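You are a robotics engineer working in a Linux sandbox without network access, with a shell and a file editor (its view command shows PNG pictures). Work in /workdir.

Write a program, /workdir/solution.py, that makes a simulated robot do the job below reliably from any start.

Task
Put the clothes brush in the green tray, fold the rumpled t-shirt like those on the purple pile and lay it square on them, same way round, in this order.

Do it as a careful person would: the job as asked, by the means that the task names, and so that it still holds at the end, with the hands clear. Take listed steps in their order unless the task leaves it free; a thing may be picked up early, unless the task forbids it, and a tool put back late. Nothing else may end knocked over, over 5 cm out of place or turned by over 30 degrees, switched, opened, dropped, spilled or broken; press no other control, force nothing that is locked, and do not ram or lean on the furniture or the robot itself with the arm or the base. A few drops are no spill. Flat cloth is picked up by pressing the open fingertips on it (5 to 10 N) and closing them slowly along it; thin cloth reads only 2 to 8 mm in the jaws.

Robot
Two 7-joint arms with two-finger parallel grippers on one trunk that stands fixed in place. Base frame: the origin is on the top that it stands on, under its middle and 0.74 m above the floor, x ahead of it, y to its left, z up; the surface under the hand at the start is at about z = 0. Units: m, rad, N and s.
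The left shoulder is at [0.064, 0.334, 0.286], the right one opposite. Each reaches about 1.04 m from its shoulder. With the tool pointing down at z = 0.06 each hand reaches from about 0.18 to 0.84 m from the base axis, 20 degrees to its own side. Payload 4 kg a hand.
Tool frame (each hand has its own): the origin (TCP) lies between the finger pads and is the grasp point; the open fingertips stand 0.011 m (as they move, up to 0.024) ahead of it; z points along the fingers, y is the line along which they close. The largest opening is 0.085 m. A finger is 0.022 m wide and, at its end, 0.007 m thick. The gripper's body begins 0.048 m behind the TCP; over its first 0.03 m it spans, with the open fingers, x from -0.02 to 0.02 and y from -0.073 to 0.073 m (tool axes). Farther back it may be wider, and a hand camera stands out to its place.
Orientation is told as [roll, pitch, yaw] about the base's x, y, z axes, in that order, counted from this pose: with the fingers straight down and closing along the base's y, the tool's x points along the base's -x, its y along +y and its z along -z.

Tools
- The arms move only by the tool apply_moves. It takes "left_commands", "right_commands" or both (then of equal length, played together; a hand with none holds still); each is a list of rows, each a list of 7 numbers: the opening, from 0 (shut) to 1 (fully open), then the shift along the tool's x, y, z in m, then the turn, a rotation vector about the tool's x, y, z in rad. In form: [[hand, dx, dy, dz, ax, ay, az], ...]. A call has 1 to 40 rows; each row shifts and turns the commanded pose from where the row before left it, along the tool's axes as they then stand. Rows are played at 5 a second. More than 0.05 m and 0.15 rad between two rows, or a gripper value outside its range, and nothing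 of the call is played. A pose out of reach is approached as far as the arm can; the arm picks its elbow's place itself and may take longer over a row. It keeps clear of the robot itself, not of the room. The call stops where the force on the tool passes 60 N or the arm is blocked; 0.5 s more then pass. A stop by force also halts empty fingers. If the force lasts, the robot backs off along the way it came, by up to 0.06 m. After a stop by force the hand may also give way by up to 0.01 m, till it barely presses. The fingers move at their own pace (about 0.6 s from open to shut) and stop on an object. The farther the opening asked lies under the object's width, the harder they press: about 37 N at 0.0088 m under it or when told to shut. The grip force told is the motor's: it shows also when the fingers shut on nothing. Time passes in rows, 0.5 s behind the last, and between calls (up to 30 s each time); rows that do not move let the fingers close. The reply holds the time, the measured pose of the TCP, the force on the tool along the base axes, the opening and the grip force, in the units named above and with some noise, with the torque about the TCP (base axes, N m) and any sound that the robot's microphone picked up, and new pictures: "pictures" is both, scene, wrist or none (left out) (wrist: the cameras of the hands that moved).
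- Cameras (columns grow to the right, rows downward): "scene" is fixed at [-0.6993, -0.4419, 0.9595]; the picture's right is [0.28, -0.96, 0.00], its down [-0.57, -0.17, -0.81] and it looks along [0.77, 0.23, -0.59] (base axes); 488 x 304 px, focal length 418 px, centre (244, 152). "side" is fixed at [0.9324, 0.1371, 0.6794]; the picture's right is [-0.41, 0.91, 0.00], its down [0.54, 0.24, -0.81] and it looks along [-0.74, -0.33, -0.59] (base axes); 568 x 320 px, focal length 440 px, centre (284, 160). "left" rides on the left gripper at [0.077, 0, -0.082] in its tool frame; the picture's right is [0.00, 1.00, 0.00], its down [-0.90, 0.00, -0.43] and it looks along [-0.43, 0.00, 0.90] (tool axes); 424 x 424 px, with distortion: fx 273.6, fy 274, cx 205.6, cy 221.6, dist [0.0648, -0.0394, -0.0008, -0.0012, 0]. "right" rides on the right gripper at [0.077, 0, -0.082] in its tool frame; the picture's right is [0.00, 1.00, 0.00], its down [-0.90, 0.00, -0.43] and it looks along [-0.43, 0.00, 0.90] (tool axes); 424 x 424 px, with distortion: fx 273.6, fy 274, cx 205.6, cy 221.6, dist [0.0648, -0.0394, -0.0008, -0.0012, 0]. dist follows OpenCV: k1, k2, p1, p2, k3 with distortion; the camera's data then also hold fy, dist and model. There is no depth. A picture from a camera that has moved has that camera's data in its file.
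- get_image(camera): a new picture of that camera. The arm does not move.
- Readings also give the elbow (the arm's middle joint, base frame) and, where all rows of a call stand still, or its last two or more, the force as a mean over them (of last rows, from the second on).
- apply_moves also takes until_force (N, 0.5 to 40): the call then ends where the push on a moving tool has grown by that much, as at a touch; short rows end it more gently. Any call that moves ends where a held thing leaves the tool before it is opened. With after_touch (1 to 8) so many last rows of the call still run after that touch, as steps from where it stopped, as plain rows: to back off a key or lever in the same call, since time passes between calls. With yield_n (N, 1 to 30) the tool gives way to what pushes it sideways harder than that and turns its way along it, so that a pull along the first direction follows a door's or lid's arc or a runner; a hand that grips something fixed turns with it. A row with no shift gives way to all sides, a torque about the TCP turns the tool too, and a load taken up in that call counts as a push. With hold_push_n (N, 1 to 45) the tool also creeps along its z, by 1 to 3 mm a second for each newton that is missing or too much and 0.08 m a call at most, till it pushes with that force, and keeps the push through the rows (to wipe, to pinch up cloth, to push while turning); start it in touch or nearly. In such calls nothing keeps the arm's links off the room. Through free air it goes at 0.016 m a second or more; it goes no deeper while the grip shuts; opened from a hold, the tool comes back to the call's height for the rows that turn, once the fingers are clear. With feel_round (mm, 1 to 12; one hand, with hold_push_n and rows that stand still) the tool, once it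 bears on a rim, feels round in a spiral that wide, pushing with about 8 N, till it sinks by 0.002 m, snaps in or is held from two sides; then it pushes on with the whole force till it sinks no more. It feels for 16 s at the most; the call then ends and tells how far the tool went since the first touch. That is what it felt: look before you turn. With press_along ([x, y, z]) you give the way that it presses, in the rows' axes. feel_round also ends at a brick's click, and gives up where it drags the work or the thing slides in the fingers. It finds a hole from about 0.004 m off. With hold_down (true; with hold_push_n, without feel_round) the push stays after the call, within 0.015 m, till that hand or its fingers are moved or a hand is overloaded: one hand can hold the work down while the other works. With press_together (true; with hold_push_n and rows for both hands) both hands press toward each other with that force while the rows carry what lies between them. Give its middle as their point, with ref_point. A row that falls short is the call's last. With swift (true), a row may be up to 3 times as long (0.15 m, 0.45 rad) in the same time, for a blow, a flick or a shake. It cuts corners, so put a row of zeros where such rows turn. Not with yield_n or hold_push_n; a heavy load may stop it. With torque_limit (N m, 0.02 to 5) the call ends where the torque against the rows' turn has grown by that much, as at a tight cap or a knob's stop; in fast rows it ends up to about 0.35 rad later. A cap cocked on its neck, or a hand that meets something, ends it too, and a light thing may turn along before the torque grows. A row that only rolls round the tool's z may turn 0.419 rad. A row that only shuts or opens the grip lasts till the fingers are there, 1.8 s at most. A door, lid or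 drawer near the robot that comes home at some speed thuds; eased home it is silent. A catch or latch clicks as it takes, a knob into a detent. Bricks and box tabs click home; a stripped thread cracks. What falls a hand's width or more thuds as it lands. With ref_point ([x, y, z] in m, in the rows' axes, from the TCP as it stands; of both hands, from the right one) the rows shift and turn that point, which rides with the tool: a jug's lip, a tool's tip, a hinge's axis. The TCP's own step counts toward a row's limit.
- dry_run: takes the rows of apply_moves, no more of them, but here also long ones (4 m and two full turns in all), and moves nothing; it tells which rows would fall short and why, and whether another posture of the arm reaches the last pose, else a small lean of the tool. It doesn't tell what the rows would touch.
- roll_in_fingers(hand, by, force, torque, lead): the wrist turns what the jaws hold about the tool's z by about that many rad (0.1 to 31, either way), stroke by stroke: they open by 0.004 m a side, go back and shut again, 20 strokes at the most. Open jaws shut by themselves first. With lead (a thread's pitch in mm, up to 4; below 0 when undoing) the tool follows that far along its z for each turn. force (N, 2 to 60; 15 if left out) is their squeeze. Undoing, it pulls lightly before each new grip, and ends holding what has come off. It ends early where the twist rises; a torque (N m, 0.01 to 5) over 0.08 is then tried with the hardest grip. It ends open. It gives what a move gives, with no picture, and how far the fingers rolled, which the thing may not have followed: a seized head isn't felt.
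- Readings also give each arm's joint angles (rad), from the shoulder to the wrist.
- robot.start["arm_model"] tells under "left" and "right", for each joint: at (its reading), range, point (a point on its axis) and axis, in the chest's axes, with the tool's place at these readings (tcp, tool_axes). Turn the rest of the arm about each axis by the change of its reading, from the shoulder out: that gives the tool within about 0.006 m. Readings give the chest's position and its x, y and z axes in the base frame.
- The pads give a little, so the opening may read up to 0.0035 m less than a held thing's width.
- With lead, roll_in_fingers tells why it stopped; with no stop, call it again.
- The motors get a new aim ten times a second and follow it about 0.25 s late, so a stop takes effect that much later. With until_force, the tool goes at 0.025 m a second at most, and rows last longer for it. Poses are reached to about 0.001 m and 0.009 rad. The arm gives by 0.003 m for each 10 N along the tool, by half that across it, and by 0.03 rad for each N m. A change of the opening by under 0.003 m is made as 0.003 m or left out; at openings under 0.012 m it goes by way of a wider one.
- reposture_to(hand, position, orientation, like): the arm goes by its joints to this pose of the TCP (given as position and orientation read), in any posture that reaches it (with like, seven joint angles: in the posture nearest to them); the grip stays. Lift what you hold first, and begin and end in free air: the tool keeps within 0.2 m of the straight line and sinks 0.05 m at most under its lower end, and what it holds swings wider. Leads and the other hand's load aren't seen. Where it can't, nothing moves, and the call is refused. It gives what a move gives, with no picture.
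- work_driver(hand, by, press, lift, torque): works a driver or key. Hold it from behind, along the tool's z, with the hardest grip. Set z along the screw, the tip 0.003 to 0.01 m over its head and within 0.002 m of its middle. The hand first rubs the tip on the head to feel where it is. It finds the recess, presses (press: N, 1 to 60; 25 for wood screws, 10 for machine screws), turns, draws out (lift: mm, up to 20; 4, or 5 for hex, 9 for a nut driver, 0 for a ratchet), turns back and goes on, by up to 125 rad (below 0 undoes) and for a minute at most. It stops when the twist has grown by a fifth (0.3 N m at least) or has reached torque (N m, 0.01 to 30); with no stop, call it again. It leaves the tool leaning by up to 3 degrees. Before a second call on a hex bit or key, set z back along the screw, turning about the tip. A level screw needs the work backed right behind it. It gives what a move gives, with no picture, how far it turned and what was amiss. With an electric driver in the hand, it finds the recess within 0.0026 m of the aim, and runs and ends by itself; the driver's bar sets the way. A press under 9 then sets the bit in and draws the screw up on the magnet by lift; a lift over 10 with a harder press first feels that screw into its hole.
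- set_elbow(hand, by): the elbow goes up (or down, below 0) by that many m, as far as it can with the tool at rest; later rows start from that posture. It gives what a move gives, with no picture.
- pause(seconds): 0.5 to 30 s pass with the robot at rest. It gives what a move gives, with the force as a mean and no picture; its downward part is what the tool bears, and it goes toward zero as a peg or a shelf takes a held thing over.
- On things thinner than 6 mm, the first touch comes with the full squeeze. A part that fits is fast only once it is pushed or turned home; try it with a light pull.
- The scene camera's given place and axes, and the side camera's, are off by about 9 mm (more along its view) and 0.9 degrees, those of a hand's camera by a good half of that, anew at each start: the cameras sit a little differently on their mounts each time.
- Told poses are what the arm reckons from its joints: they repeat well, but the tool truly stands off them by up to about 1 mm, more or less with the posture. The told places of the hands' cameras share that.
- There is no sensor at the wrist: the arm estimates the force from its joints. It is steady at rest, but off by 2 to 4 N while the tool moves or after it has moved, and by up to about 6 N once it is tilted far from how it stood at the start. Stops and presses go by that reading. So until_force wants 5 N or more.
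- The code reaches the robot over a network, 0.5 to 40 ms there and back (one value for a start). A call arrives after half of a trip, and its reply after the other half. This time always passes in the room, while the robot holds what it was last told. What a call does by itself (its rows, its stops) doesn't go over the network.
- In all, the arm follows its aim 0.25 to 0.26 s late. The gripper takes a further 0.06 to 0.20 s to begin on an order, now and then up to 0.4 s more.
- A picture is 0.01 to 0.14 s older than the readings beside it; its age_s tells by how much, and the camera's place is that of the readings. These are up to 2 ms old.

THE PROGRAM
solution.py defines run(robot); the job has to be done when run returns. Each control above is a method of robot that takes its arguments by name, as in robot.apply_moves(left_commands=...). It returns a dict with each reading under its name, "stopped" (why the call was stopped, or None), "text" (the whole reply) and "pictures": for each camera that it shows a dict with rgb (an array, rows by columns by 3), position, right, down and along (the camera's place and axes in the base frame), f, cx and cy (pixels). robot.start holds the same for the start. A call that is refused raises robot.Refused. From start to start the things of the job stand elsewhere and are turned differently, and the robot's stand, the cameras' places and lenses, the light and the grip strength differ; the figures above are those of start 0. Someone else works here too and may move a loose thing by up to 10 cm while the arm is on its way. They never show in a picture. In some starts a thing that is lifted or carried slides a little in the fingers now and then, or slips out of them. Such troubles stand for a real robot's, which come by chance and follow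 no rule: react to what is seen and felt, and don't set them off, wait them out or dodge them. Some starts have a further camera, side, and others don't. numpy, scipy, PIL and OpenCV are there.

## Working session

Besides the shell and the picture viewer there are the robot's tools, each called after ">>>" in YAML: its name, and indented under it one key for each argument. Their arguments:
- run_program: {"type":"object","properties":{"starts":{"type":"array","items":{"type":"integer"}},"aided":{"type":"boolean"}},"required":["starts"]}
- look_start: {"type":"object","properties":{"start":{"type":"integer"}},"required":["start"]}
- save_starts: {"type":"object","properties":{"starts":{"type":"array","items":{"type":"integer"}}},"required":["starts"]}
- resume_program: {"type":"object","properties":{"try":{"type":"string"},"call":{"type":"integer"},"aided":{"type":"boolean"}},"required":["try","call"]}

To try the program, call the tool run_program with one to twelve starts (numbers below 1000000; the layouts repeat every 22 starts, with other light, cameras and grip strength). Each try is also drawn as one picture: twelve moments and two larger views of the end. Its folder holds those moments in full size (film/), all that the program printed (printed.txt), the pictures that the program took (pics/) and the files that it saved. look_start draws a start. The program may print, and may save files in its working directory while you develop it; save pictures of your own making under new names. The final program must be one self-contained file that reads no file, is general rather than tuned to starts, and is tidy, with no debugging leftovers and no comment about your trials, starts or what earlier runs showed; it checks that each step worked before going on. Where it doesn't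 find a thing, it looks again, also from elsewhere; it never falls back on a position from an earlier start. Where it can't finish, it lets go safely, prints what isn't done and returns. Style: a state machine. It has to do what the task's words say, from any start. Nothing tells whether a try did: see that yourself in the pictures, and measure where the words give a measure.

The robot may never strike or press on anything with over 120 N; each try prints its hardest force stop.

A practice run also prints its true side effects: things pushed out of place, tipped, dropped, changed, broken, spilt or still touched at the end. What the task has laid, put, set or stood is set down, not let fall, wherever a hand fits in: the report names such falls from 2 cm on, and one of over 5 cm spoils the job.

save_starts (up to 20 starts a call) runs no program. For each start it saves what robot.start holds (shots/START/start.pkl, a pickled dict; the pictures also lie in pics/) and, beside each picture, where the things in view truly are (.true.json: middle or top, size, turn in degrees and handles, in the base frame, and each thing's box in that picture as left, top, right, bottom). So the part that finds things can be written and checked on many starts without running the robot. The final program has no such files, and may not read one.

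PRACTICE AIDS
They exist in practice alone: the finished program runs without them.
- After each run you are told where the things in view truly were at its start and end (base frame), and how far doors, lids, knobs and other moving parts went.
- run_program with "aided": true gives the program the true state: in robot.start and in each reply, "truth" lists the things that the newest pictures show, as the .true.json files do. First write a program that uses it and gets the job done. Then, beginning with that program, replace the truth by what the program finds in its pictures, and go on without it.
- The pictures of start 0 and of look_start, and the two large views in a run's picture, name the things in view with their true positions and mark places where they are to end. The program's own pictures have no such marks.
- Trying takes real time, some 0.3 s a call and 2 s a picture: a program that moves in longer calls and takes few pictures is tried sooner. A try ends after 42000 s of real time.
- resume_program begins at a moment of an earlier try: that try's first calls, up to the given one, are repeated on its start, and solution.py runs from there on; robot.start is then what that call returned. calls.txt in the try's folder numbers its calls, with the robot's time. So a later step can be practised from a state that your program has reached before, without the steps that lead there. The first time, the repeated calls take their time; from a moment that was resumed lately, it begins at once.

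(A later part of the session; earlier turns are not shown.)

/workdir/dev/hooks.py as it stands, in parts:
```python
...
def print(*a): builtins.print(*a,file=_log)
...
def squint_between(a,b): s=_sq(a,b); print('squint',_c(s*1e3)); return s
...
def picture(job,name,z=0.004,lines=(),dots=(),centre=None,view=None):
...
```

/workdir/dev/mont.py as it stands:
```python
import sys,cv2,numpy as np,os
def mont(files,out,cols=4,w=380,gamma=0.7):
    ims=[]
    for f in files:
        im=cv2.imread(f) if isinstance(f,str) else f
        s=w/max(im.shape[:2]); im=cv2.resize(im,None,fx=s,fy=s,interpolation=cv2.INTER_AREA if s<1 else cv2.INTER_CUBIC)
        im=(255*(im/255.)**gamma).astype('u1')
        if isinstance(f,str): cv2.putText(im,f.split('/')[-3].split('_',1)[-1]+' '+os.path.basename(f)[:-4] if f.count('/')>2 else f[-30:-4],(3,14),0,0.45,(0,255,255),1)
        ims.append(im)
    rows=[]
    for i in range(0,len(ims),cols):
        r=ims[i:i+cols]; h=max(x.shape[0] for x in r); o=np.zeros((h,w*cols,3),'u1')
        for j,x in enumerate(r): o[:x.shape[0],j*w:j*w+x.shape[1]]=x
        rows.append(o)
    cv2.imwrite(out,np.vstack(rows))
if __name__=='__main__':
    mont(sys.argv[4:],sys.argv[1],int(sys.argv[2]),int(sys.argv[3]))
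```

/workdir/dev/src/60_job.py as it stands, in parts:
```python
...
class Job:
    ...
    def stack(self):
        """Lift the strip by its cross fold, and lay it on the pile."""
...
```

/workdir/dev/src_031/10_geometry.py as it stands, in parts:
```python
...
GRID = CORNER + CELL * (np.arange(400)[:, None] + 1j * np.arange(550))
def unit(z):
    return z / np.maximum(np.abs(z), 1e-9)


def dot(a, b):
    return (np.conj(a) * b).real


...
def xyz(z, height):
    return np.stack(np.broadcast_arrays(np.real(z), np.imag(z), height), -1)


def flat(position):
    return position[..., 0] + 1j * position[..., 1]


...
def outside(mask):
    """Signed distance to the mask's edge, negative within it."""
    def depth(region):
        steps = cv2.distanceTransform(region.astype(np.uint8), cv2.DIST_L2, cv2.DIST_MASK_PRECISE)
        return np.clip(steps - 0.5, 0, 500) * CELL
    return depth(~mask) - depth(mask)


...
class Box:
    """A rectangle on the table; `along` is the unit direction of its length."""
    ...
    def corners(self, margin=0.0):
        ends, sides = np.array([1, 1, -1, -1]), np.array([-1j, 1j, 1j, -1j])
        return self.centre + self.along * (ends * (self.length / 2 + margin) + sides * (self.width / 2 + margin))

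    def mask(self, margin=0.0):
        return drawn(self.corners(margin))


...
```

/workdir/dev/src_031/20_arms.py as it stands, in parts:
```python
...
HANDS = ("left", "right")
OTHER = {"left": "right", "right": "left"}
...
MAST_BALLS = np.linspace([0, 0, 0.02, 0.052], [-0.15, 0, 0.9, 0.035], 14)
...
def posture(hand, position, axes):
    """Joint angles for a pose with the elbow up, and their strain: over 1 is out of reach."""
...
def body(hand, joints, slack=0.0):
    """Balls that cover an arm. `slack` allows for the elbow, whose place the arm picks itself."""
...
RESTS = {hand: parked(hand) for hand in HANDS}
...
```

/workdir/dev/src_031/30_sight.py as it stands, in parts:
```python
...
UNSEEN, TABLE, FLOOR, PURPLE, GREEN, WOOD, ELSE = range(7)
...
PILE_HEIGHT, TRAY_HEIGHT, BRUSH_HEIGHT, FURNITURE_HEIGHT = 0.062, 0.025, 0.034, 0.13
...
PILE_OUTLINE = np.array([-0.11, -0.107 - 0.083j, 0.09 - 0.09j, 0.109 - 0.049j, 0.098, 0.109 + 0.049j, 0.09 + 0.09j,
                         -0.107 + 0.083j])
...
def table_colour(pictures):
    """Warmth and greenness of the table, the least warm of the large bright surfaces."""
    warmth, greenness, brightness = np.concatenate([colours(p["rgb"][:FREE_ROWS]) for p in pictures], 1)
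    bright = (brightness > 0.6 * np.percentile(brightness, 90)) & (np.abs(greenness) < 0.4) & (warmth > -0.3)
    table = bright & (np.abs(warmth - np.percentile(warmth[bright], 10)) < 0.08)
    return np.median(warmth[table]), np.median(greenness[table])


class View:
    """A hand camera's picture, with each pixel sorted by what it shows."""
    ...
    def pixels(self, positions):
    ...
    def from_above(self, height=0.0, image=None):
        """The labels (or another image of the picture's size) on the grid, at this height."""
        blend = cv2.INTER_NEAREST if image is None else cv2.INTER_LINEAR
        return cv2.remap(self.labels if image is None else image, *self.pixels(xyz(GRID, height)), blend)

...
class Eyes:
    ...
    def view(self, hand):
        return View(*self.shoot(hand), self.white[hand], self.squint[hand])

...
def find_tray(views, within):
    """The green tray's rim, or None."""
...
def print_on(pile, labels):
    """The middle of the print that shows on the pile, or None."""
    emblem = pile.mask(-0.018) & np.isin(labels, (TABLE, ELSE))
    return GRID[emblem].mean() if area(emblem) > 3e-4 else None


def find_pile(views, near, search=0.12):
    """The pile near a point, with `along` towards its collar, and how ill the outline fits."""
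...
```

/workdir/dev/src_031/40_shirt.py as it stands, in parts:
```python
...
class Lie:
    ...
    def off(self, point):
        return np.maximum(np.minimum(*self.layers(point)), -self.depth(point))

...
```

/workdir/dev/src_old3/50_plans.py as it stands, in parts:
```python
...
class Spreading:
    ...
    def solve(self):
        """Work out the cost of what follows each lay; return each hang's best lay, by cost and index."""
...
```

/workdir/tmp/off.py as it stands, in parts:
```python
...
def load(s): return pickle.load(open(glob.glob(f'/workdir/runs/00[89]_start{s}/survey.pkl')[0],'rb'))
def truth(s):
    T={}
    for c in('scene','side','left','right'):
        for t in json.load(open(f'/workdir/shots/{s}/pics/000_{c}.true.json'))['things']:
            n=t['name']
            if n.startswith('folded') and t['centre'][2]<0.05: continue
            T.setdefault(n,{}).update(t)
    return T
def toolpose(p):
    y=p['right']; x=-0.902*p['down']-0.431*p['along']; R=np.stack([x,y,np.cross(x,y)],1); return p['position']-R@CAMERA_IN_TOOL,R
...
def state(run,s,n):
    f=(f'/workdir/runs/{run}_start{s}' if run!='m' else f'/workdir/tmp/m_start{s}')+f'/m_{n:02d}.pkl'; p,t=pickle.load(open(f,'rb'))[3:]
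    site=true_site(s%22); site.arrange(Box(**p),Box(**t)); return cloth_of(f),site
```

View /workdir/tmp/a.png

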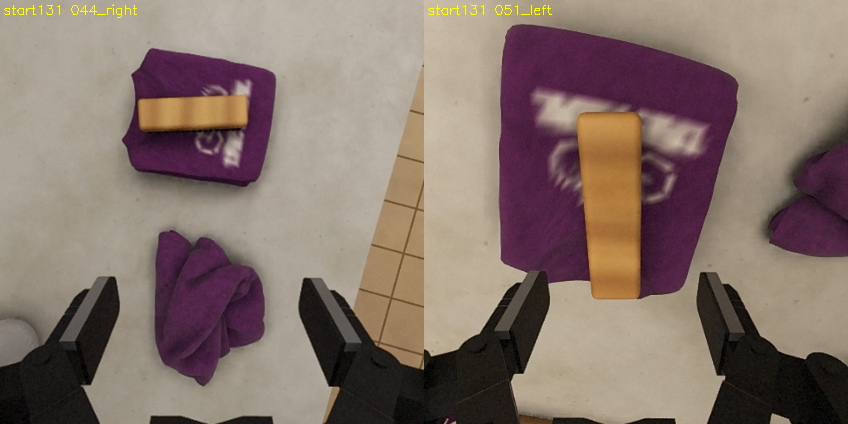

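```bash
cd /workdir; cp -r dev/src dev/src_031b 2>/dev/null; rm -rf dev/src_031b; cat > tmp/cal.py <<'EOF'
exec(open('/workdir/tmp/off.py').read())
import os,re
def pics(d):
    out=[]
    for f in sorted(glob.glob(d+'/pics/*.json'),key=lambda f:int(os.path.basename(f).split('_')[0])):
        n,h=os.path.basename(f)[:-5].split('_')[:2]
        if h in HANDS and int(n)>0 and 'true' not in f:
            p=json.load(open(f)); p={k:(np.array(v) if isinstance(v,list) else v) for k,v in p.items()}; p['file']=f[:-5]+'.png'; p['n']=int(n); p['hand']=h; out.append(p)
    return out
def rgb(p): p['rgb']=cv2.imread(p['file'])[:,:,::-1].copy(); return p
def shots_of(d):
    P=pics(d); sh={h:[] for h in HANDS}
    for i,p in enumerate(P[:12]):
        h=p['hand']; o=P[i^1]; rgb(p)
        sh[h].append((p,np.vstack([body(h,posture(h,*toolpose(p))[0])[:9],body(OTHER[h],posture(OTHER[h],*toolpose(o))[0],0.03),MAST_BALLS]),0.085))
    return sh,P
def later(p):
    h=p['hand']; return rgb(p),np.vstack([body(h,posture(h,*toolpose(p))[0])[:9],body(OTHER[h],RESTS[OTHER[h]],0.03),MAST_BALLS]),0.085
def mounted(view,error):
    p=view.picture; axes=np.array([p['right'],p['down'],p['along']])
    view.position=np.asarray(p['position'])+error[:3]@axes; view.axes=Rotation.from_rotvec(error[3:]).as_matrix().T@axes; return view
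SPREAD=np.array([.003,.003,.005,.006,.006,.006])
def calibrate(views,verbose=False,noise=6):
    bare=np.array([outside(v.from_above()!=TABLE)>0.025 for v in views]); use=bare.sum(0)>1; use[::2]=use[:,::2]=False
    bare=bare[:,use]; points=xyz(GRID[use],0); error=np.zeros(6)
    for blur in (4,4,2.5,2.5,1.5,1.5,1.5):
        tex=[]
        for v in views:
            m=np.float32(v.labels==TABLE); l=np.log(v.light)*m
            f=lambda s:cv2.GaussianBlur(l,(0,0),s)/(cv2.GaussianBlur(m,(0,0),s)+1e-6)
            tex.append(f(blur)-f(3*blur))
        def res(e):
            I=np.array([ndimage.map_coordinates(t,mounted(v,e).pixels(points)[::-1],order=1,mode='nearest') for v,t in zip(views,tex)])
            return (I-(I*bare).sum(0)/bare.sum(0))[bare]
        r=res(error); s=1.5*np.median(np.abs(r)); w=1/np.hypot(s,r/2)/noise
        J=np.array([res(error+d)-res(error-d) for d in np.diag(SPREAD/4)])*2*w
        step=np.linalg.solve(J@J.T+np.eye(6),-J@(r*w)-error/SPREAD); error=error+step*SPREAD
        if verbose: print(blur,len(r),'%.4f'%s,error*1e3,np.sqrt(np.diag(np.linalg.inv(J@J.T+np.eye(6))))*SPREAD*1e3)
    return error
if __name__=='__main__':
  for d in sys.argv[1:]:
    sh,P=shots_of('/workdir/runs/'+d)
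    for h in HANDS:
        w=table_colour([s[0] for s in sh[h]]); V=[View(*s,w) for s in sh[h]]; print(d,h,'squint',np.round(1e3*squint_between(*V[:2]),1)); t=time.time(); calibrate(V,True); print(time.time()-t)
EOF
python3 tmp/cal.py 031_start131 031_start130
```

```text
031_start131 left squint (-2.6+2.2j)
4 24801 0.0034 [ 2.672  0.454 -3.978 -0.166 -4.938  0.139] [1.386 1.669 0.839 2.336 1.906 1.344]
4 24801 0.0030 [ 3.038  0.653 -6.66   0.15  -6.293 -0.767] [1.293 1.608 0.823 2.244 1.76  1.332]
2.5 24801 0.0027 [ 3.74   0.729 -8.344  0.411 -7.482 -1.691] [1.042 1.371 0.628 1.911 1.417 0.953]
2.5 24801 0.0026 [ 3.932  0.639 -9.501  0.552 -7.918 -2.405] [1.021 1.356 0.619 1.887 1.384 0.949]
1.5 24801 0.0025 [  4.255   0.085 -10.018  -0.029  -8.317  -3.112] [0.812 1.07  0.447 1.491 1.11  0.656]
1.5 24801 0.0025 [  4.425  -0.247 -10.44   -0.307  -8.557  -3.624] [0.806 1.062 0.444 1.48  1.099 0.654]
1.5 24801 0.0024 [  4.487  -0.456 -10.791  -0.431  -8.674  -4.004] [0.804 1.058 0.443 1.473 1.095 0.653]
0.7673816680908203
031_start131 right squint (-2.7-1.5j)
4 4958 0.0039 [ 1.113  0.554 -2.524  1.016 -2.119 -1.064] [2.149 2.325 2.188 3.281 3.104 3.024]
4 4958 0.0038 [ 0.913  0.393 -4.215  1.079 -2.548 -2.422] [2.141 2.326 2.224 3.282 3.081 3.126]
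2.5 4958 0.0029 [ 1.334  1.197 -5.759  0.936 -3.198 -1.85 ] [1.845 2.105 1.539 2.941 2.596 2.137]
2.5 4958 0.0027 [ 1.075  1.285 -6.585  0.41  -2.997 -1.923] [1.798 2.062 1.478 2.852 2.516 2.115]
1.5 4958 0.0025 [ 0.95   1.233 -7.306  0.189 -2.754 -2.042] [1.593 1.824 1.056 2.521 2.255 1.477]
1.5 4958 0.0025 [ 0.869  1.09  -7.758 -0.054 -2.655 -2.213] [1.58  1.816 1.048 2.502 2.233 1.481]
1.5 4958 0.0024 [ 0.803  1.006 -8.059 -0.161 -2.614 -2.405] [1.57  1.813 1.042 2.498 2.217 1.481]
0.39516520500183105
031_start130 left squint (-10.9+2.1j)
4 16564 0.0041 [ 0.032 -0.308 -0.386  1.116 -3.003  1.097] [1.52  1.957 1.102 2.778 2.07  1.873]
4 16564 0.0037 [-0.255 -0.519 -1.114  1.803 -4.42   0.012] [1.41  1.918 1.143 2.72  1.937 1.774]
2.5 16564 0.0030 [-0.348 -0.262 -2.065  2.268 -5.616 -0.179] [1.249 1.673 0.829 2.347 1.763 1.24 ]
2.5 16564 0.0029 [-0.558 -0.319 -2.632  2.302 -6.093 -0.768] [1.224 1.663 0.833 2.329 1.729 1.227]
1.5 16564 0.0025 [-0.683 -0.025 -2.537  2.786 -6.335 -1.077] [0.978 1.32  0.563 1.85  1.389 0.839]
1.5 16564 0.0025 [-0.862  0.017 -2.475  2.867 -6.394 -1.477] [0.976 1.316 0.561 1.845 1.386 0.834]
1.5 16564 0.0024 [-1.008 -0.027 -2.436  2.803 -6.434 -1.911] [0.981 1.316 0.56  1.843 1.396 0.833]
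0.618208646774292
031_start130 right squint (1.3-10j)
4 25493 0.0032 [-0.321  5.436 -3.241  4.61   0.557  1.46 ] [1.14  1.564 0.778 2.197 1.45  1.161]
4 25493 0.0026 [-0.228  7.01  -4.549  5.119  0.663  2.224] [1.011 1.398 0.746 1.987 1.283 1.106]
2.5 25493 0.0022 [-0.195  5.898 -5.677  2.35   0.541  2.631] [0.918 1.341 0.595 1.93  1.21  0.847]
2.5 25493 0.0022 [-0.202  5.533 -5.987  1.243  0.593  2.945] [0.887 1.293 0.577 1.856 1.168 0.826]
1.5 25493 0.0020 [ 0.053  5.419 -6.021  0.863  0.388  2.968] [0.761 1.072 0.418 1.544 1.026 0.596]
1.5 25493 0.0020 [ 0.165  5.425 -5.969  0.722  0.338  3.064] [0.76  1.075 0.417 1.549 1.025 0.596]
1.5 25493 0.0020 [ 0.22   5.401 -5.896  0.578  0.339  3.18 ] [0.758 1.073 0.414 1.546 1.022 0.593]
0.8343563079833984
```

```bash
cd /workdir; sed -i 's/for blur in (4,4,2.5,2.5,1.5,1.5,1.5):/for blur in BLURS:/; s/^SPREAD=/BLURS=(4,)*4+(2.5,)*4+(1.5,)*6; OVER=1.6\nSPREAD=/; s/error=error+step\*SPREAD/error=error+OVER*step*SPREAD/' tmp/cal.py
cat > tmp/cal2.py <<'EOF'
__name__='x'; exec(open('/workdir/tmp/cal.py').read())
out={}
for d in sorted(sum([glob.glob(f'/workdir/runs/{r}_start*') for r in sys.argv[1].split(',')],[])):
    s=int(d.split('start')[-1]); T=truth(s%22); t=T['green tray']; tc=complex(*t.get('centre',t.get('top'))[:2]); ta=np.exp(1j*np.radians(t['yaw']+90))
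    sh,P=shots_of(d); line=''
    for h in HANDS:
        w=table_colour([x[0] for x in sh[h]]); V=[View(*x,w) for x in sh[h]]; sq=squint_between(*V[:2]); e=calibrate(V); out[s,h]=w,sq,e
        tray=Box(tc,ta,.212,.132); E=[]; done=[]
        for p in [p for p in P if p['hand']==h and p['position'][2]>0.4]:
            if any(np.linalg.norm(p['position']-q)<0.04 for q in done) or len(done)>7: continue
            v0=View(*later(p),w,sq)
            if (v0.from_above(0.02)[tray.mask(0.02)]==UNSEEN).mean()>0.02: continue
            done.append(p['position']); r=[find_tray([v],tray.mask(0.06)) for v in(v0,mounted(View(*later(p),w),e))]
            if all(r): E.append([x.centre-tc for x in r]+[tc-flat(p['position'])])
        E=np.array(E).reshape(-1,3); print(s,h[0],np.round(e*1e3),'n',len(E),'old',np.round(1e3*np.abs(E[:,0])),'new',np.round(1e3*np.abs(E[:,1])),'new radial',np.round(1e3*dot(unit(E[:,2]),E[:,1])),flush=True)
pickle.dump(out,open('/workdir/tmp/cal_%s.pkl'%sys.argv[1],'wb'))
EOF
(python3 tmp/cal2.py 030 > tmp/c30.txt &) ; python3 tmp/cal2.py 031; sleep 20; cat tmp/c30.txt
```

```text
123 l [-5. -1. -7. -1.  6. -9.] n 1 old [10.] new [9.] new radial [-8.]
123 r [-1.  1.  4.  1.  7.  4.] n 4 old [2. 2. 3. 3.] new [2. 1. 2. 4.] new radial [-2.  1. -2. -4.]
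124 l [ 4.  0. -7. -3.  3.  1.] n 3 old [2. 3. 4.] new [2. 4. 5.] new radial [ 2. -1. -2.]
124 r [ 1.  1. -2. -5.  3. -5.] n 6 old [3. 1. 1. 1. 3. 2.] new [1. 1. 1. 2. 2. 2.] new radial [-1. -1. -1. -1. -0. -2.]
125 l [ 0. -1.  6. -5. -3.  3.] n 4 old [4. 4. 3. 4.] new [3. 4. 1. 1.] new radial [ 0. -0. -1. -0.]
125 r [ 0. -2.  2.  5.  8. -5.] n 4 old [1. 2. 1. 2.] new [1. 2. 4. 5.] new radial [-0. -2. -3. -3.]
126 l [ 1.  4. -7. -6.  3. -6.] n 4 old [1. 2. 2. 2.] new [2. 1. 4. 2.] new radial [ 1. -1. -4. -1.]
126 r [ -5.  -0. -11.  -1.  -7.  -0.] n 5 old [2. 1. 4. 4. 4.] new [2. 2. 2. 2. 3.] new radial [ 2.  2. -1. -1. -2.]
127 l [-3.  1. -5. -4.  3.  8.] n 4 old [6. 5. 6. 8.] new [5. 4. 5. 7.] new radial [-5. -4. -3. -4.]
127 r [-4.  0.  3. -1. -4.  3.] n 3 old [2. 2. 1.] new [1. 5. 3.] new radial [-1. -3. -2.]
128 l [-1. -1. -1. -4. -2.  3.] n 5 old [2. 2. 3. 3. 2.] new [3. 2. 3. 3. 3.] new radial [-2.  0. -3. -3. -3.]
128 r [  1.   3. -11.   4.  -3.   5.] n 4 old [5. 3. 9. 9.] new [2. 1. 3. 2.] new radial [-2. -1. -3. -2.]
129 l [-2.  2. -9. -0. -5. -4.] n 1 old [3.] new [2.] new radial [1.]
129 r [ 1. -3.  6. -0.  6.  9.] n 1 old [1.] new [1.] new radial [0.]
130 l [-1. -0. -3.  3. -7. -5.] n 4 old [4. 4. 3. 2.] new [1. 2. 1. 2.] new radial [-0. -2. -1. -2.]
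130 r [ 1.  5. -5. -0.  0.  4.] n 2 old [6. 1.] new [2. 1.] new radial [-2. -0.]
131 l [  4.  -1. -13.  -0.  -8.  -6.] n 1 old [5.] new [2.] new radial [-0.]
131 r [ 0.  1. -9. -0. -3. -4.] n 1 old [2.] new [3.] new radial [3.]
132 l [ 0.  2. -1. -6. 13. -4.] n 5 old [1. 1. 1. 1. 2.] new [1. 2. 2. 1. 2.] new radial [-1.  2. -1.  0. -1.]
132 r [-2.  0. -6. -5. -8.  2.] n 2 old [1. 1.] new [3. 3.] new radial [2. 2.]
138 l [-2. -2.  1.  1. -6.  5.] n 1 old [5.] new [5.] new radial [-3.]
138 r [  3.   1.  -4.   2.  -3. -10.] n 6 old [5. 8. 2. 8. 6. 8.] new [4. 4. 1. 3. 3. 3.] new radial [-4. -3.  0. -3. -2. -3.]
144 l [ 5. -1.  6.  2.  5.  2.] n 3 old [4. 5. 4.] new [2. 2. 3.] new radial [2. 2. 3.]
144 r [-1.  0. -2.  7. -0.  4.] n 5 old [2. 1. 1. 2. 3.] new [2. 2. 2. 2. 2.] new radial [-1. -2. -0. -0. -1.]
110 l [ 2.  2. -3.  3. -4.  0.] n 5 old [2. 0. 1. 3. 1.] new [2. 3. 0. 1. 1.] new radial [-1. -1. -0.  0.  1.]
110 r [ 5.  4. -4. -1. -3. -7.] n 3 old [5. 2. 7.] new [3. 3. 3.] new radial [-1.  2. -0.]
111 l [-4.  0. -1.  2.  1.  2.] n 1 old [1.] new [1.] new radial [-1.]
111 r [-4. -0. -2. -3.  1.  2.] n 1 old [6.] new [4.] new radial [4.]
112 l [-0. -0. -7. -0. -3. 10.] n 0 old [] new [] new radial []
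112 r [ 2.  0. -9. -3. -1. -0.] n 5 old [4. 6. 2. 6. 6.] new [2. 3. 3. 3. 3.] new radial [ 1. -0.  3. -2.  0.]
114 l [-4. -2. -5.  0. -1.  4.] n 3 old [2. 7. 6.] new [2. 3. 1.] new radial [ 1. -2. -0.]
114 r [  2.   1. -10.   1.   1.  -6.] n 3 old [2. 4. 6.] new [0. 3. 2.] new radial [-0. -2. -2.]
115 l [-3. -2. -6.  6.  1.  1.] n 2 old [ 3. 10.] new [5. 6.] new radial [-4. -6.]
115 r [  2.   1. -10.   1. -10.   5.] n 5 old [5. 4. 4. 5. 6.] new [2. 2. 1. 2. 3.] new radial [-1. -0. -1. -1. -2.]
116 l [-1.  0.  0. -1. -1.  5.] n 1 old [11.] new [8.] new radial [-8.]
116 r [-0. -1.  1.  7.  5. -3.] n 5 old [2. 3. 2. 3. 3.] new [3. 4. 2. 2. 2.] new radial [-3. -4.  0. -1. -2.]
117 l [-1.  2. -8. -1.  7. -0.] n 0 old [] new [] new radial []
117 r [ 1.  1. -8. -4.  5.  4.] n 6 old [4. 4. 2. 3. 2. 3.] new [3. 1. 3. 2. 2. 2.] new radial [3. 1. 2. 2. 2. 2.]
118 l [ 4. -3.  4.  9. 10. -4.] n 2 old [3. 1.] new [3. 1.] new radial [-3.  0.]
118 r [-0. -1. -0.  1. -2. -9.] n 5 old [1. 2. 3. 3. 4.] new [1. 2. 3. 3. 4.] new radial [-1. -2. -2. -2. -2.]
119 l [ 3. -0. -5.  4. -1.  1.] n 3 old [3. 2. 4.] new [3. 1. 3.] new radial [-2. -1. -2.]
119 r [-2.  1. -1. -2.  2. -1.] n 5 old [4. 3. 1. 3. 2.] new [2. 2. 1. 1. 2.] new radial [-2.  2. -0. -0.  1.]
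120 l [-1.  0.  3. -2.  1. -0.] n 7 old [1. 3. 2. 3. 1. 3. 1.] new [3. 3. 4. 4. 2. 4. 2.] new radial [ 3.  2. -4. -2. -1. -4. -2.]
120 r [ -1.   1.  -3.  -1. -10.   6.] n 2 old [1. 3.] new [2. 4.] new radial [ 2. -2.]
121 l [-1.  2. -2. -3.  1. -5.] n 0 old [] new [] new radial []
121 r [-1.  1. -7. -4. -0.  1.] n 2 old [8. 5.] new [2. 1.] new radial [-2.  1.]
122 l [-3. -4. -6.  5. -2. -1.] n 3 old [7. 6. 7.] new [3. 5. 3.] new radial [-3. -5. -2.]
122 r [-0.  1. -6.  3.  1.  4.] n 4 old [5. 8. 6. 7.] new [3. 4. 3. 4.] new radial [-1. -3. -2. -2.]
```

```bash
cd /workdir; cat > tmp/cal3.py <<'EOF'
__name__='x'; exec(open('/workdir/tmp/cal.py').read())
run=sys.argv[1]; C=pickle.load(open(f'/workdir/tmp/cal_{run}.pkl','rb')); out=[]
for d in sorted(glob.glob(f'/workdir/runs/{run}_start*')):
    s=int(d.split('start')[-1]); T=truth(s%22); t=T['folded school t-shirt']; pile=Box(complex(*t['centre'][:2]),np.exp(1j*np.radians(t['yaw']+90)),.229,.189)
    P=pics(d); done=[]; E=[]
    calls=open(d+'/calls.txt').read()
    for p in P[12:]:
        if p['position'][2]<0.4 or any(np.linalg.norm(p['position']-q)<0.05 for q in done) or len(done)>7: continue
        w,sq,e=C[s,p['hand']]; v0=View(*later(p),w,sq)
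        if (v0.from_above(0.05)[pile.mask(0.02)]==UNSEEN).mean()>0.02: continue
        done.append(p['position']); r=[find_pile([v],pile.centre) for v in(v0,mounted(View(*later(p),w),e))]
        ray=pile.centre-flat(p['position']); E.append((s,p['n'],p['hand'],abs(ray)/(p['position'][2]-.05),[(x[0].centre-pile.centre)/pile.along for x in r],[np.degrees(np.angle(x[0].along/pile.along)) for x in r],unit(ray)/pile.along,r[1][1]))
        x=E[-1]; print(s,x[1],x[2][0],'z %.2f slope %.2f'%(p['position'][2],x[3]),'old',np.round(1e3*x[4][0]),'new',np.round(1e3*x[4][1]),'radial %.0f'%(1e3*dot(x[6],x[4][1])),'deg',np.round(x[5],1),'misfit %.1f'%(1e3*x[7]),flush=True)
    out+=E
pickle.dump(out,open(f'/workdir/tmp/cal3_{run}.pkl','wb'))
EOF
(python3 tmp/cal3.py 030 > tmp/c30.txt &) ; python3 tmp/cal3.py 031
```

```text
123 41 l z 0.46 slope 0.26 old (-3-7j) new (-5-5j) radial -6 deg [1.7 1.6] misfit 2.5
123 207 r z 0.66 slope 0.26 old (-3+2j) new (-3+0j) radial -3 deg [0.4 0.8] misfit 1.8
123 228 l z 0.66 slope 0.21 old (-6+0j) new (-3+1j) radial -1 deg [0.2 0.9] misfit 2.2
123 352 l z 0.50 slope 0.21 old (-3-7j) new (-5-5j) radial -7 deg [1.3 1.8] misfit 3.7
124 41 l z 0.46 slope 0.19 old (-1-1j) new (-2-2j) radial 3 deg [1.1 0.7] misfit 1.8
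124 115 l z 0.66 slope 0.42 old (-4+0j) new (-3-6j) radial 4 deg [1.7 1.1] misfit 4.2
124 257 r z 0.50 slope 0.39 old (-2+2j) new (-2+1j) radial -2 deg [1.2 0.9] misfit 2.7
125 41 l z 0.46 slope 0.26 old (-5-2j) new (-4-1j) radial 3 deg [0.6 0.7] misfit 1.8
126 40 l z 0.46 slope 0.38 old (-1+3j) new -0j radial 0 deg [ 0.1 -0.3] misfit 2.8
127 44 r z 0.46 slope 0.43 old (-4+1j) new (-2-2j) radial 2 deg [1.8 1.8] misfit 3.2
128 40 l z 0.46 slope 0.25 old (-1+2j) new (-1+1j) radial -1 deg [0.1 0.5] misfit 1.8
129 44 r z 0.46 slope 0.23 old (-2-1j) new (-1+2j) radial 2 deg [1.5 2.4] misfit 3.2
129 267 l z 0.66 slope 0.25 old (1+0j) new -0j radial -0 deg [-0.   2.1] misfit 2.8
129 309 l z 0.66 slope 0.24 old (-0-4j) new (-1-3j) radial -2 deg [0.6 0. ] misfit 2.8
129 400 r z 0.66 slope 0.23 old -1j new (-2+1j) radial -1 deg [ 1.1 -0.1] misfit 2.1
129 502 r z 0.50 slope 0.14 old (-2+2j) new (-2+1j) radial 1 deg [0.9 0.3] misfit 2.5
130 40 l z 0.46 slope 0.27 old (-1-2j) new (-1-4j) radial 4 deg [-0.6  0.5] misfit 2.4
130 221 l z 0.50 slope 0.63 old (-0+12j) new (-1-9j) radial 9 deg [-0.9  0.8] misfit 5.0
131 44 r z 0.46 slope 0.40 old (-7+7j) new (-5+4j) radial -6 deg [0.9 1.9] misfit 2.9
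132 41 l z 0.46 slope 0.42 old (-4+1j) new (-2-1j) radial 1 deg [0.8 0.5] misfit 3.0
132 66 l z 0.66 slope 0.57 old (-3-1j) new (-1+3j) radial -3 deg [ 1.8 -0.5] misfit 4.6
132 181 l z 0.66 slope 0.74 old (-5-5j) new (-3-3j) radial 2 deg [1.4 0.9] misfit 4.4
132 401 l z 0.50 slope 0.43 old (-5+3j) new (-2+2j) radial -3 deg [0.3 0.9] misfit 2.6
138 41 l z 0.46 slope 0.17 old (1-6j) new (2-3j) radial -4 deg [0.5 0.8] misfit 4.4
138 326 l z 0.66 slope 0.17 old (-1-4j) new (-1-1j) radial 1 deg [0.9 0.6] misfit 1.8
138 329 l z 0.66 slope 0.25 old -2j new (-0+0j) radial -0 deg [0.2 1. ] misfit 2.0
138 389 l z 0.66 slope 0.27 old (-0-2j) new (1-1j) radial -0 deg [0.1 0.3] misfit 1.8
144 41 l z 0.46 slope 0.11 old (-6+4j) new (-4+5j) radial 6 deg [-1.5  1.3] misfit 2.5
144 142 l z 0.66 slope 0.15 old (-2-1j) new (-4+2j) radial -4 deg [1.3 0.3] misfit 2.1
144 163 l z 0.66 slope 0.28 old (-2+0j) new (-1+4j) radial -3 deg [2.5 1.3] misfit 2.4
144 254 r z 0.66 slope 0.24 old (-5+0j) new (-4+0j) radial -4 deg [1.9 1.1] misfit 4.0
144 397 l z 0.66 slope 0.18 old (-3-1j) new (-3+2j) radial -2 deg [1.3 0.6] misfit 1.7
144 416 l z 0.66 slope 0.21 old (-3-1j) new (-3+1j) radial -3 deg [1.2 0.8] misfit 1.9
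```

```bash
cd /workdir; cat tmp/c30.txt | awk '{print}' | cut -c1-130; cat > tmp/cal4.py <<'EOF'
__name__='x'; exec(open('/workdir/tmp/cal.py').read())
D=[]
for run in('030','031'):
  C=pickle.load(open(f'/workdir/tmp/cal_{run}.pkl','rb'))
  for s,n,h,slope,*_ in pickle.load(open(f'/workdir/tmp/cal3_{run}.pkl','rb')):
    t=truth(s%22)['folded school t-shirt']; pile=Box(complex(*t['centre'][:2]),np.exp(1j*np.radians(t['yaw']+90)),.229,.189)
    p=[p for p in pics(f'/workdir/runs/{run}_start{s}') if p['n']==n][0]; w,sq,e=C[s,h]; v=mounted(View(*later(p),w),e); D.append((s,n,slope,pile,v))
pickle.dump([(s,n,sl,p.__dict__,v.__dict__) for s,n,sl,p,v in D],open('/workdir/tmp/pileviews.pkl','wb'))
ims=[]
for s,n,sl,pile,v in sorted(D,key=lambda d:d[2])[::3]:
    N=300; size=0.3; t=np.linspace(-size/2,size/2,N); fine=pile.centre+pile.along*(-t[:,None]-1j*t[None,:])
    im=cv2.remap(v.picture['rgb'],*v.pixels(xyz(fine,0.055)),cv2.INTER_CUBIC)[:,:,::-1].copy()
    for q,col in((PILE_OUTLINE,(0,255,0)),((pile.corners()-pile.centre)/pile.along,(0,255,255))): cv2.polylines(im,[np.int32(np.round(np.stack([-q.imag/size+.5,-q.real/size+.5],-1)*(N-1)))],True,col,1)
    cv2.putText(im,'%d/%d %.2f'%(s,n,sl),(3,14),0,0.5,(0,0,0),1); ims.append(im)
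mont(ims[:20],'/workdir/tmp/a.png',5,300,0.7)
EOF
python3 tmp/cal4.py
```

```text
110 41 l z 0.46 slope 0.42 old (-1-0j) new (-2+0j) radial -0 deg [1.9 1.5] misfit 3.0
111 41 l z 0.46 slope 0.27 old (-5-0j) new (-3-0j) radial -2 deg [1.6 0.7] misfit 3.2
111 70 r z 0.66 slope 0.20 old (2-1j) new (1+2j) radial -2 deg [0.9 1.4] misfit 3.2
112 41 l z 0.46 slope 0.20 old (-5-4j) new (-3-2j) radial -4 deg [2.  1.3] misfit 2.0
112 179 l z 0.66 slope 0.15 old -1j new (-3-2j) radial 2 deg [1.6 1.4] misfit 4.1
112 219 r z 0.66 slope 0.25 old (-0-2j) new (-3-5j) radial 5 deg [1.3 1.1] misfit 4.5
112 366 l z 0.50 slope 0.28 old (-4-6j) new (-3-6j) radial -6 deg [0.7 0.3] misfit 4.2
112 371 r z 0.60 slope 0.28 old (1-1j) new (-4-4j) radial 5 deg [ 0.1 -0.8] misfit 4.4
112 389 l z 0.50 slope 0.16 old (18+8j) new (23+12j) radial 21 deg [-5.5 -6.1] misfit 7.7
114 41 l z 0.46 slope 0.22 old (-4+0j) new (-4-1j) radial 3 deg [0.5 0.2] misfit 1.5
114 75 l z 0.66 slope 0.50 old (-3+2j) new (-4-2j) radial 1 deg [-0.8 -0.4] misfit 4.2
114 242 l z 0.50 slope 0.16 old (-4+0j) new (-4-2j) radial -1 deg [0.3 0.3] misfit 1.6
114 261 l z 0.50 slope 0.43 old (-19-15j) new (-20-18j) radial 11 deg [-3.4 -3.3] misfit 7.3
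115 41 l z 0.46 slope 0.32 old (4+2j) new (2+0j) radial -2 deg [0.6 1.1] misfit 2.0
115 75 l z 0.66 slope 0.38 old (1+2j) new (2-1j) radial 2 deg [0.2 1.2] misfit 2.7
115 206 l z 0.66 slope 0.50 old (2+2j) new (2+4j) radial -4 deg [ 3.2 -1.1] misfit 4.0
115 385 l z 0.50 slope 0.16 old 2j new 0j radial -0 deg [2.1 1. ] misfit 1.5
115 388 l z 0.60 slope 0.30 old (6+0j) new (5-1j) radial -4 deg [0.9 2.1] misfit 1.8
116 41 l z 0.46 slope 0.17 old (-2-8j) new (-3-7j) radial -6 deg [2.7 1.9] misfit 4.4
116 333 l z 0.66 slope 0.09 old (-0-5j) new (-2-3j) radial 4 deg [2.4 0.9] misfit 2.1
116 434 l z 0.66 slope 0.25 old -4j new (-2-1j) radial 2 deg [1.6 2. ] misfit 2.0
117 40 l z 0.46 slope 0.18 old (2-3j) new (-0-2j) radial -1 deg [1.2 1. ] misfit 2.0
117 186 l z 0.66 slope 0.22 old (-1+3j) new (-1-1j) radial 0 deg [0.7 1.5] misfit 1.8
117 231 l z 0.50 slope 0.20 old (-1-7j) new (-0-6j) radial -5 deg [2.4 2.5] misfit 4.1
117 234 l z 0.60 slope 0.40 old (-5-6j) new (-3-6j) radial -6 deg [0.3 1.1] misfit 3.9
118 41 l z 0.46 slope 0.25 old 1j new (1+3j) radial -1 deg [0.6 2. ] misfit 2.8
118 67 l z 0.66 slope 0.41 old (-3+2j) new (-0+2j) radial -1 deg [0.8 0.5] misfit 2.9
118 155 r z 0.66 slope 0.51 old (-6+2j) new (-3+0j) radial -2 deg [-1.1  1.7] misfit 3.1
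118 444 r z 0.66 slope 0.67 old (-7-1j) new (-3-4j) radial 2 deg [-2.2  2.4] misfit 4.4
119 44 r z 0.46 slope 0.42 old (-3-2j) new (-1-2j) radial 2 deg [0.1 0.8] misfit 4.7
119 73 l z 0.66 slope 0.41 old (3+7j) new (1+5j) radial -5 deg [ 0.9 -0.4] misfit 4.0
119 163 l z 0.66 slope 0.48 old (2+11j) new (-1+8j) radial -8 deg [2.2 1.5] misfit 3.6
119 362 r z 0.66 slope 0.66 old (-1+17j) new (-0+18j) radial -18 deg [-1.  -1.3] misfit 5.0
120 40 l z 0.46 slope 0.41 old (-2-1j) new -2j radial 2 deg [-1.5  1.3] misfit 3.2
121 40 l z 0.46 slope 0.24 old (-1-0j) new (-2-0j) radial 1 deg [-0.4  0.4] misfit 2.4
121 218 l z 0.50 slope 0.22 old (-1-2j) new (-2-1j) radial -0 deg [-0.8  0.1] misfit 2.6
121 235 l z 0.50 slope 0.24 old (-16-11j) new (-17-10j) radial -17 deg [-8.7 -8.9] misfit 7.5
122 41 l z 0.46 slope 0.11 old (-1-6j) new (-2-1j) radial -1 deg [0.9 0.1] misfit 1.8
122 261 l z 0.66 slope 0.09 old (-4-3j) new (-2-1j) radial 0 deg [1.9 1.4] misfit 1.9
122 287 l z 0.66 slope 0.07 old (-49+105j) new (-51+112j) radial 120 deg [144.  141.6] misfit 8.4
122 290 l z 0.66 slope 0.21 old (-41+109j) new (-41+112j) radial 30 deg [142.9 143.7] misfit 8.4
```

View /workdir/tmp/a.png

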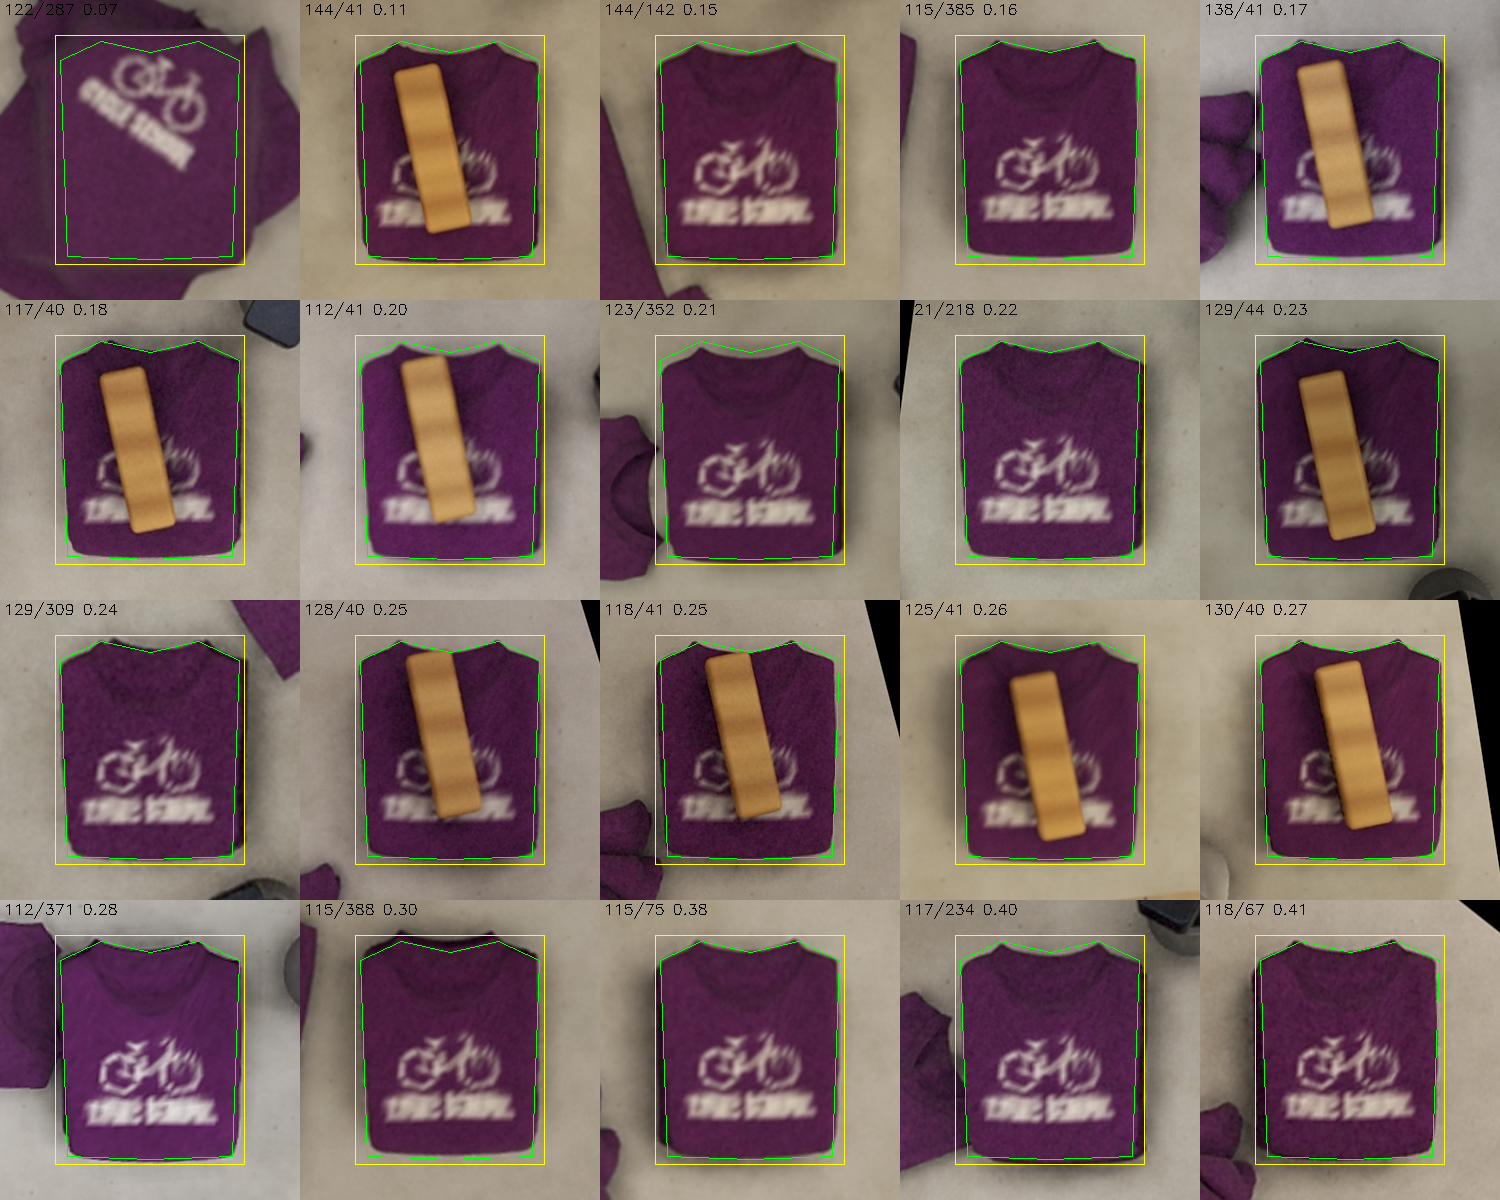

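```bash
cd /workdir; cat > tmp/cal5.py <<'EOF'
exec(open('/workdir/tmp/off.py').read())
D=pickle.load(open('/workdir/tmp/pileviews.pkl','rb'))
for s,n,sl,p,vd in sorted(D,key=lambda d:d[2]):
    if n<50: continue
    pile=Box(**p); v=View.__new__(View); v.__dict__=vd; b,m=find_pile([v],pile.centre); e=print_on(b,v.from_above(PILE_HEIGHT))
    if m>0.007: continue
    f=lambda z:np.round(1e3*(z-pile.centre)/pile.along)
    print(s,n,'%.2f'%sl,'outline',f(b.centre),'print',f(e),'%.1f'%np.degrees(np.angle(b.along/pile.along)))
EOF
python3 tmp/cal5.py
```

```text
116 333 0.09 outline (-2-3j) print (-41+1j) 0.9
122 261 0.09 outline (-2-1j) print (-43+3j) 1.4
129 502 0.14 outline (-2+1j) print (-44+5j) 0.3
144 142 0.15 outline (-4+2j) print (-45+5j) 0.3
112 179 0.15 outline (-3-2j) print (-41+3j) 1.4
114 242 0.16 outline (-4-2j) print (-45+3j) 0.3
115 385 0.16 outline 0j print (-38+3j) 1.0
138 326 0.17 outline (-1-1j) print (-42+2j) 0.6
144 397 0.18 outline (-3+2j) print (-46+6j) 0.6
117 231 0.20 outline (-0-6j) print (-37-0j) 2.5
111 70 0.20 outline (1+2j) print (-42+6j) 1.4
123 228 0.21 outline (-3+1j) print (-41+2j) 0.9
123 352 0.21 outline (-5-5j) print (-42-1j) 1.8
144 416 0.21 outline (-3+1j) print (-44+4j) 0.8
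121 218 0.22 outline (-2-1j) print (-43+3j) 0.1
117 186 0.22 outline (-1-1j) print (-43+3j) 1.5
129 400 0.23 outline (-2+1j) print (-44+4j) -0.1
129 309 0.24 outline (-1-3j) print (-44+3j) 0.0
144 254 0.24 outline (-4+0j) print (-43+3j) 1.1
138 329 0.25 outline (-0+0j) print (-41+2j) 1.0
116 434 0.25 outline (-2-1j) print (-42+1j) 2.0
129 267 0.25 outline -0j print (-45+2j) 2.1
112 219 0.25 outline (-3-5j) print (-44+1j) 1.1
123 207 0.26 outline (-3+0j) print (-44+3j) 0.8
138 389 0.27 outline (1-1j) print (-41+4j) 0.3
112 371 0.28 outline (-4-4j) print (-45+2j) -0.8
112 366 0.28 outline (-3-6j) print (-37+0j) 0.3
144 163 0.28 outline (-1+4j) print (-44+5j) 1.3
115 388 0.30 outline (5-1j) print (-38+2j) 2.1
115 75 0.38 outline (2-1j) print (-35+2j) 1.2
124 257 0.39 outline (-2+1j) print (-38+5j) 0.9
117 234 0.40 outline (-3-6j) print (-40-1j) 1.1
119 73 0.41 outline (1+5j) print (-39+6j) -0.4
118 67 0.41 outline (-0+2j) print (-38+3j) 0.5
124 115 0.42 outline (-3-6j) print (-43-2j) 1.1
132 401 0.43 outline (-2+2j) print (-39+4j) 0.9
119 163 0.48 outline (-1+8j) print (-39+8j) 1.5
115 206 0.50 outline (2+4j) print (-39+3j) -1.1
114 75 0.50 outline (-4-2j) print (-45+1j) -0.4
118 155 0.51 outline (-3+0j) print (-39+3j) 1.7
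132 66 0.57 outline (-1+3j) print (-41+4j) -0.5
130 221 0.63 outline (-1-9j) print (-42-2j) 0.8
119 362 0.66 outline (-0+18j) print (-44+7j) -1.3
118 444 0.67 outline (-3-4j) print (-36-1j) 2.4
132 181 0.74 outline (-3-3j) print (-40+0j) 0.9
```

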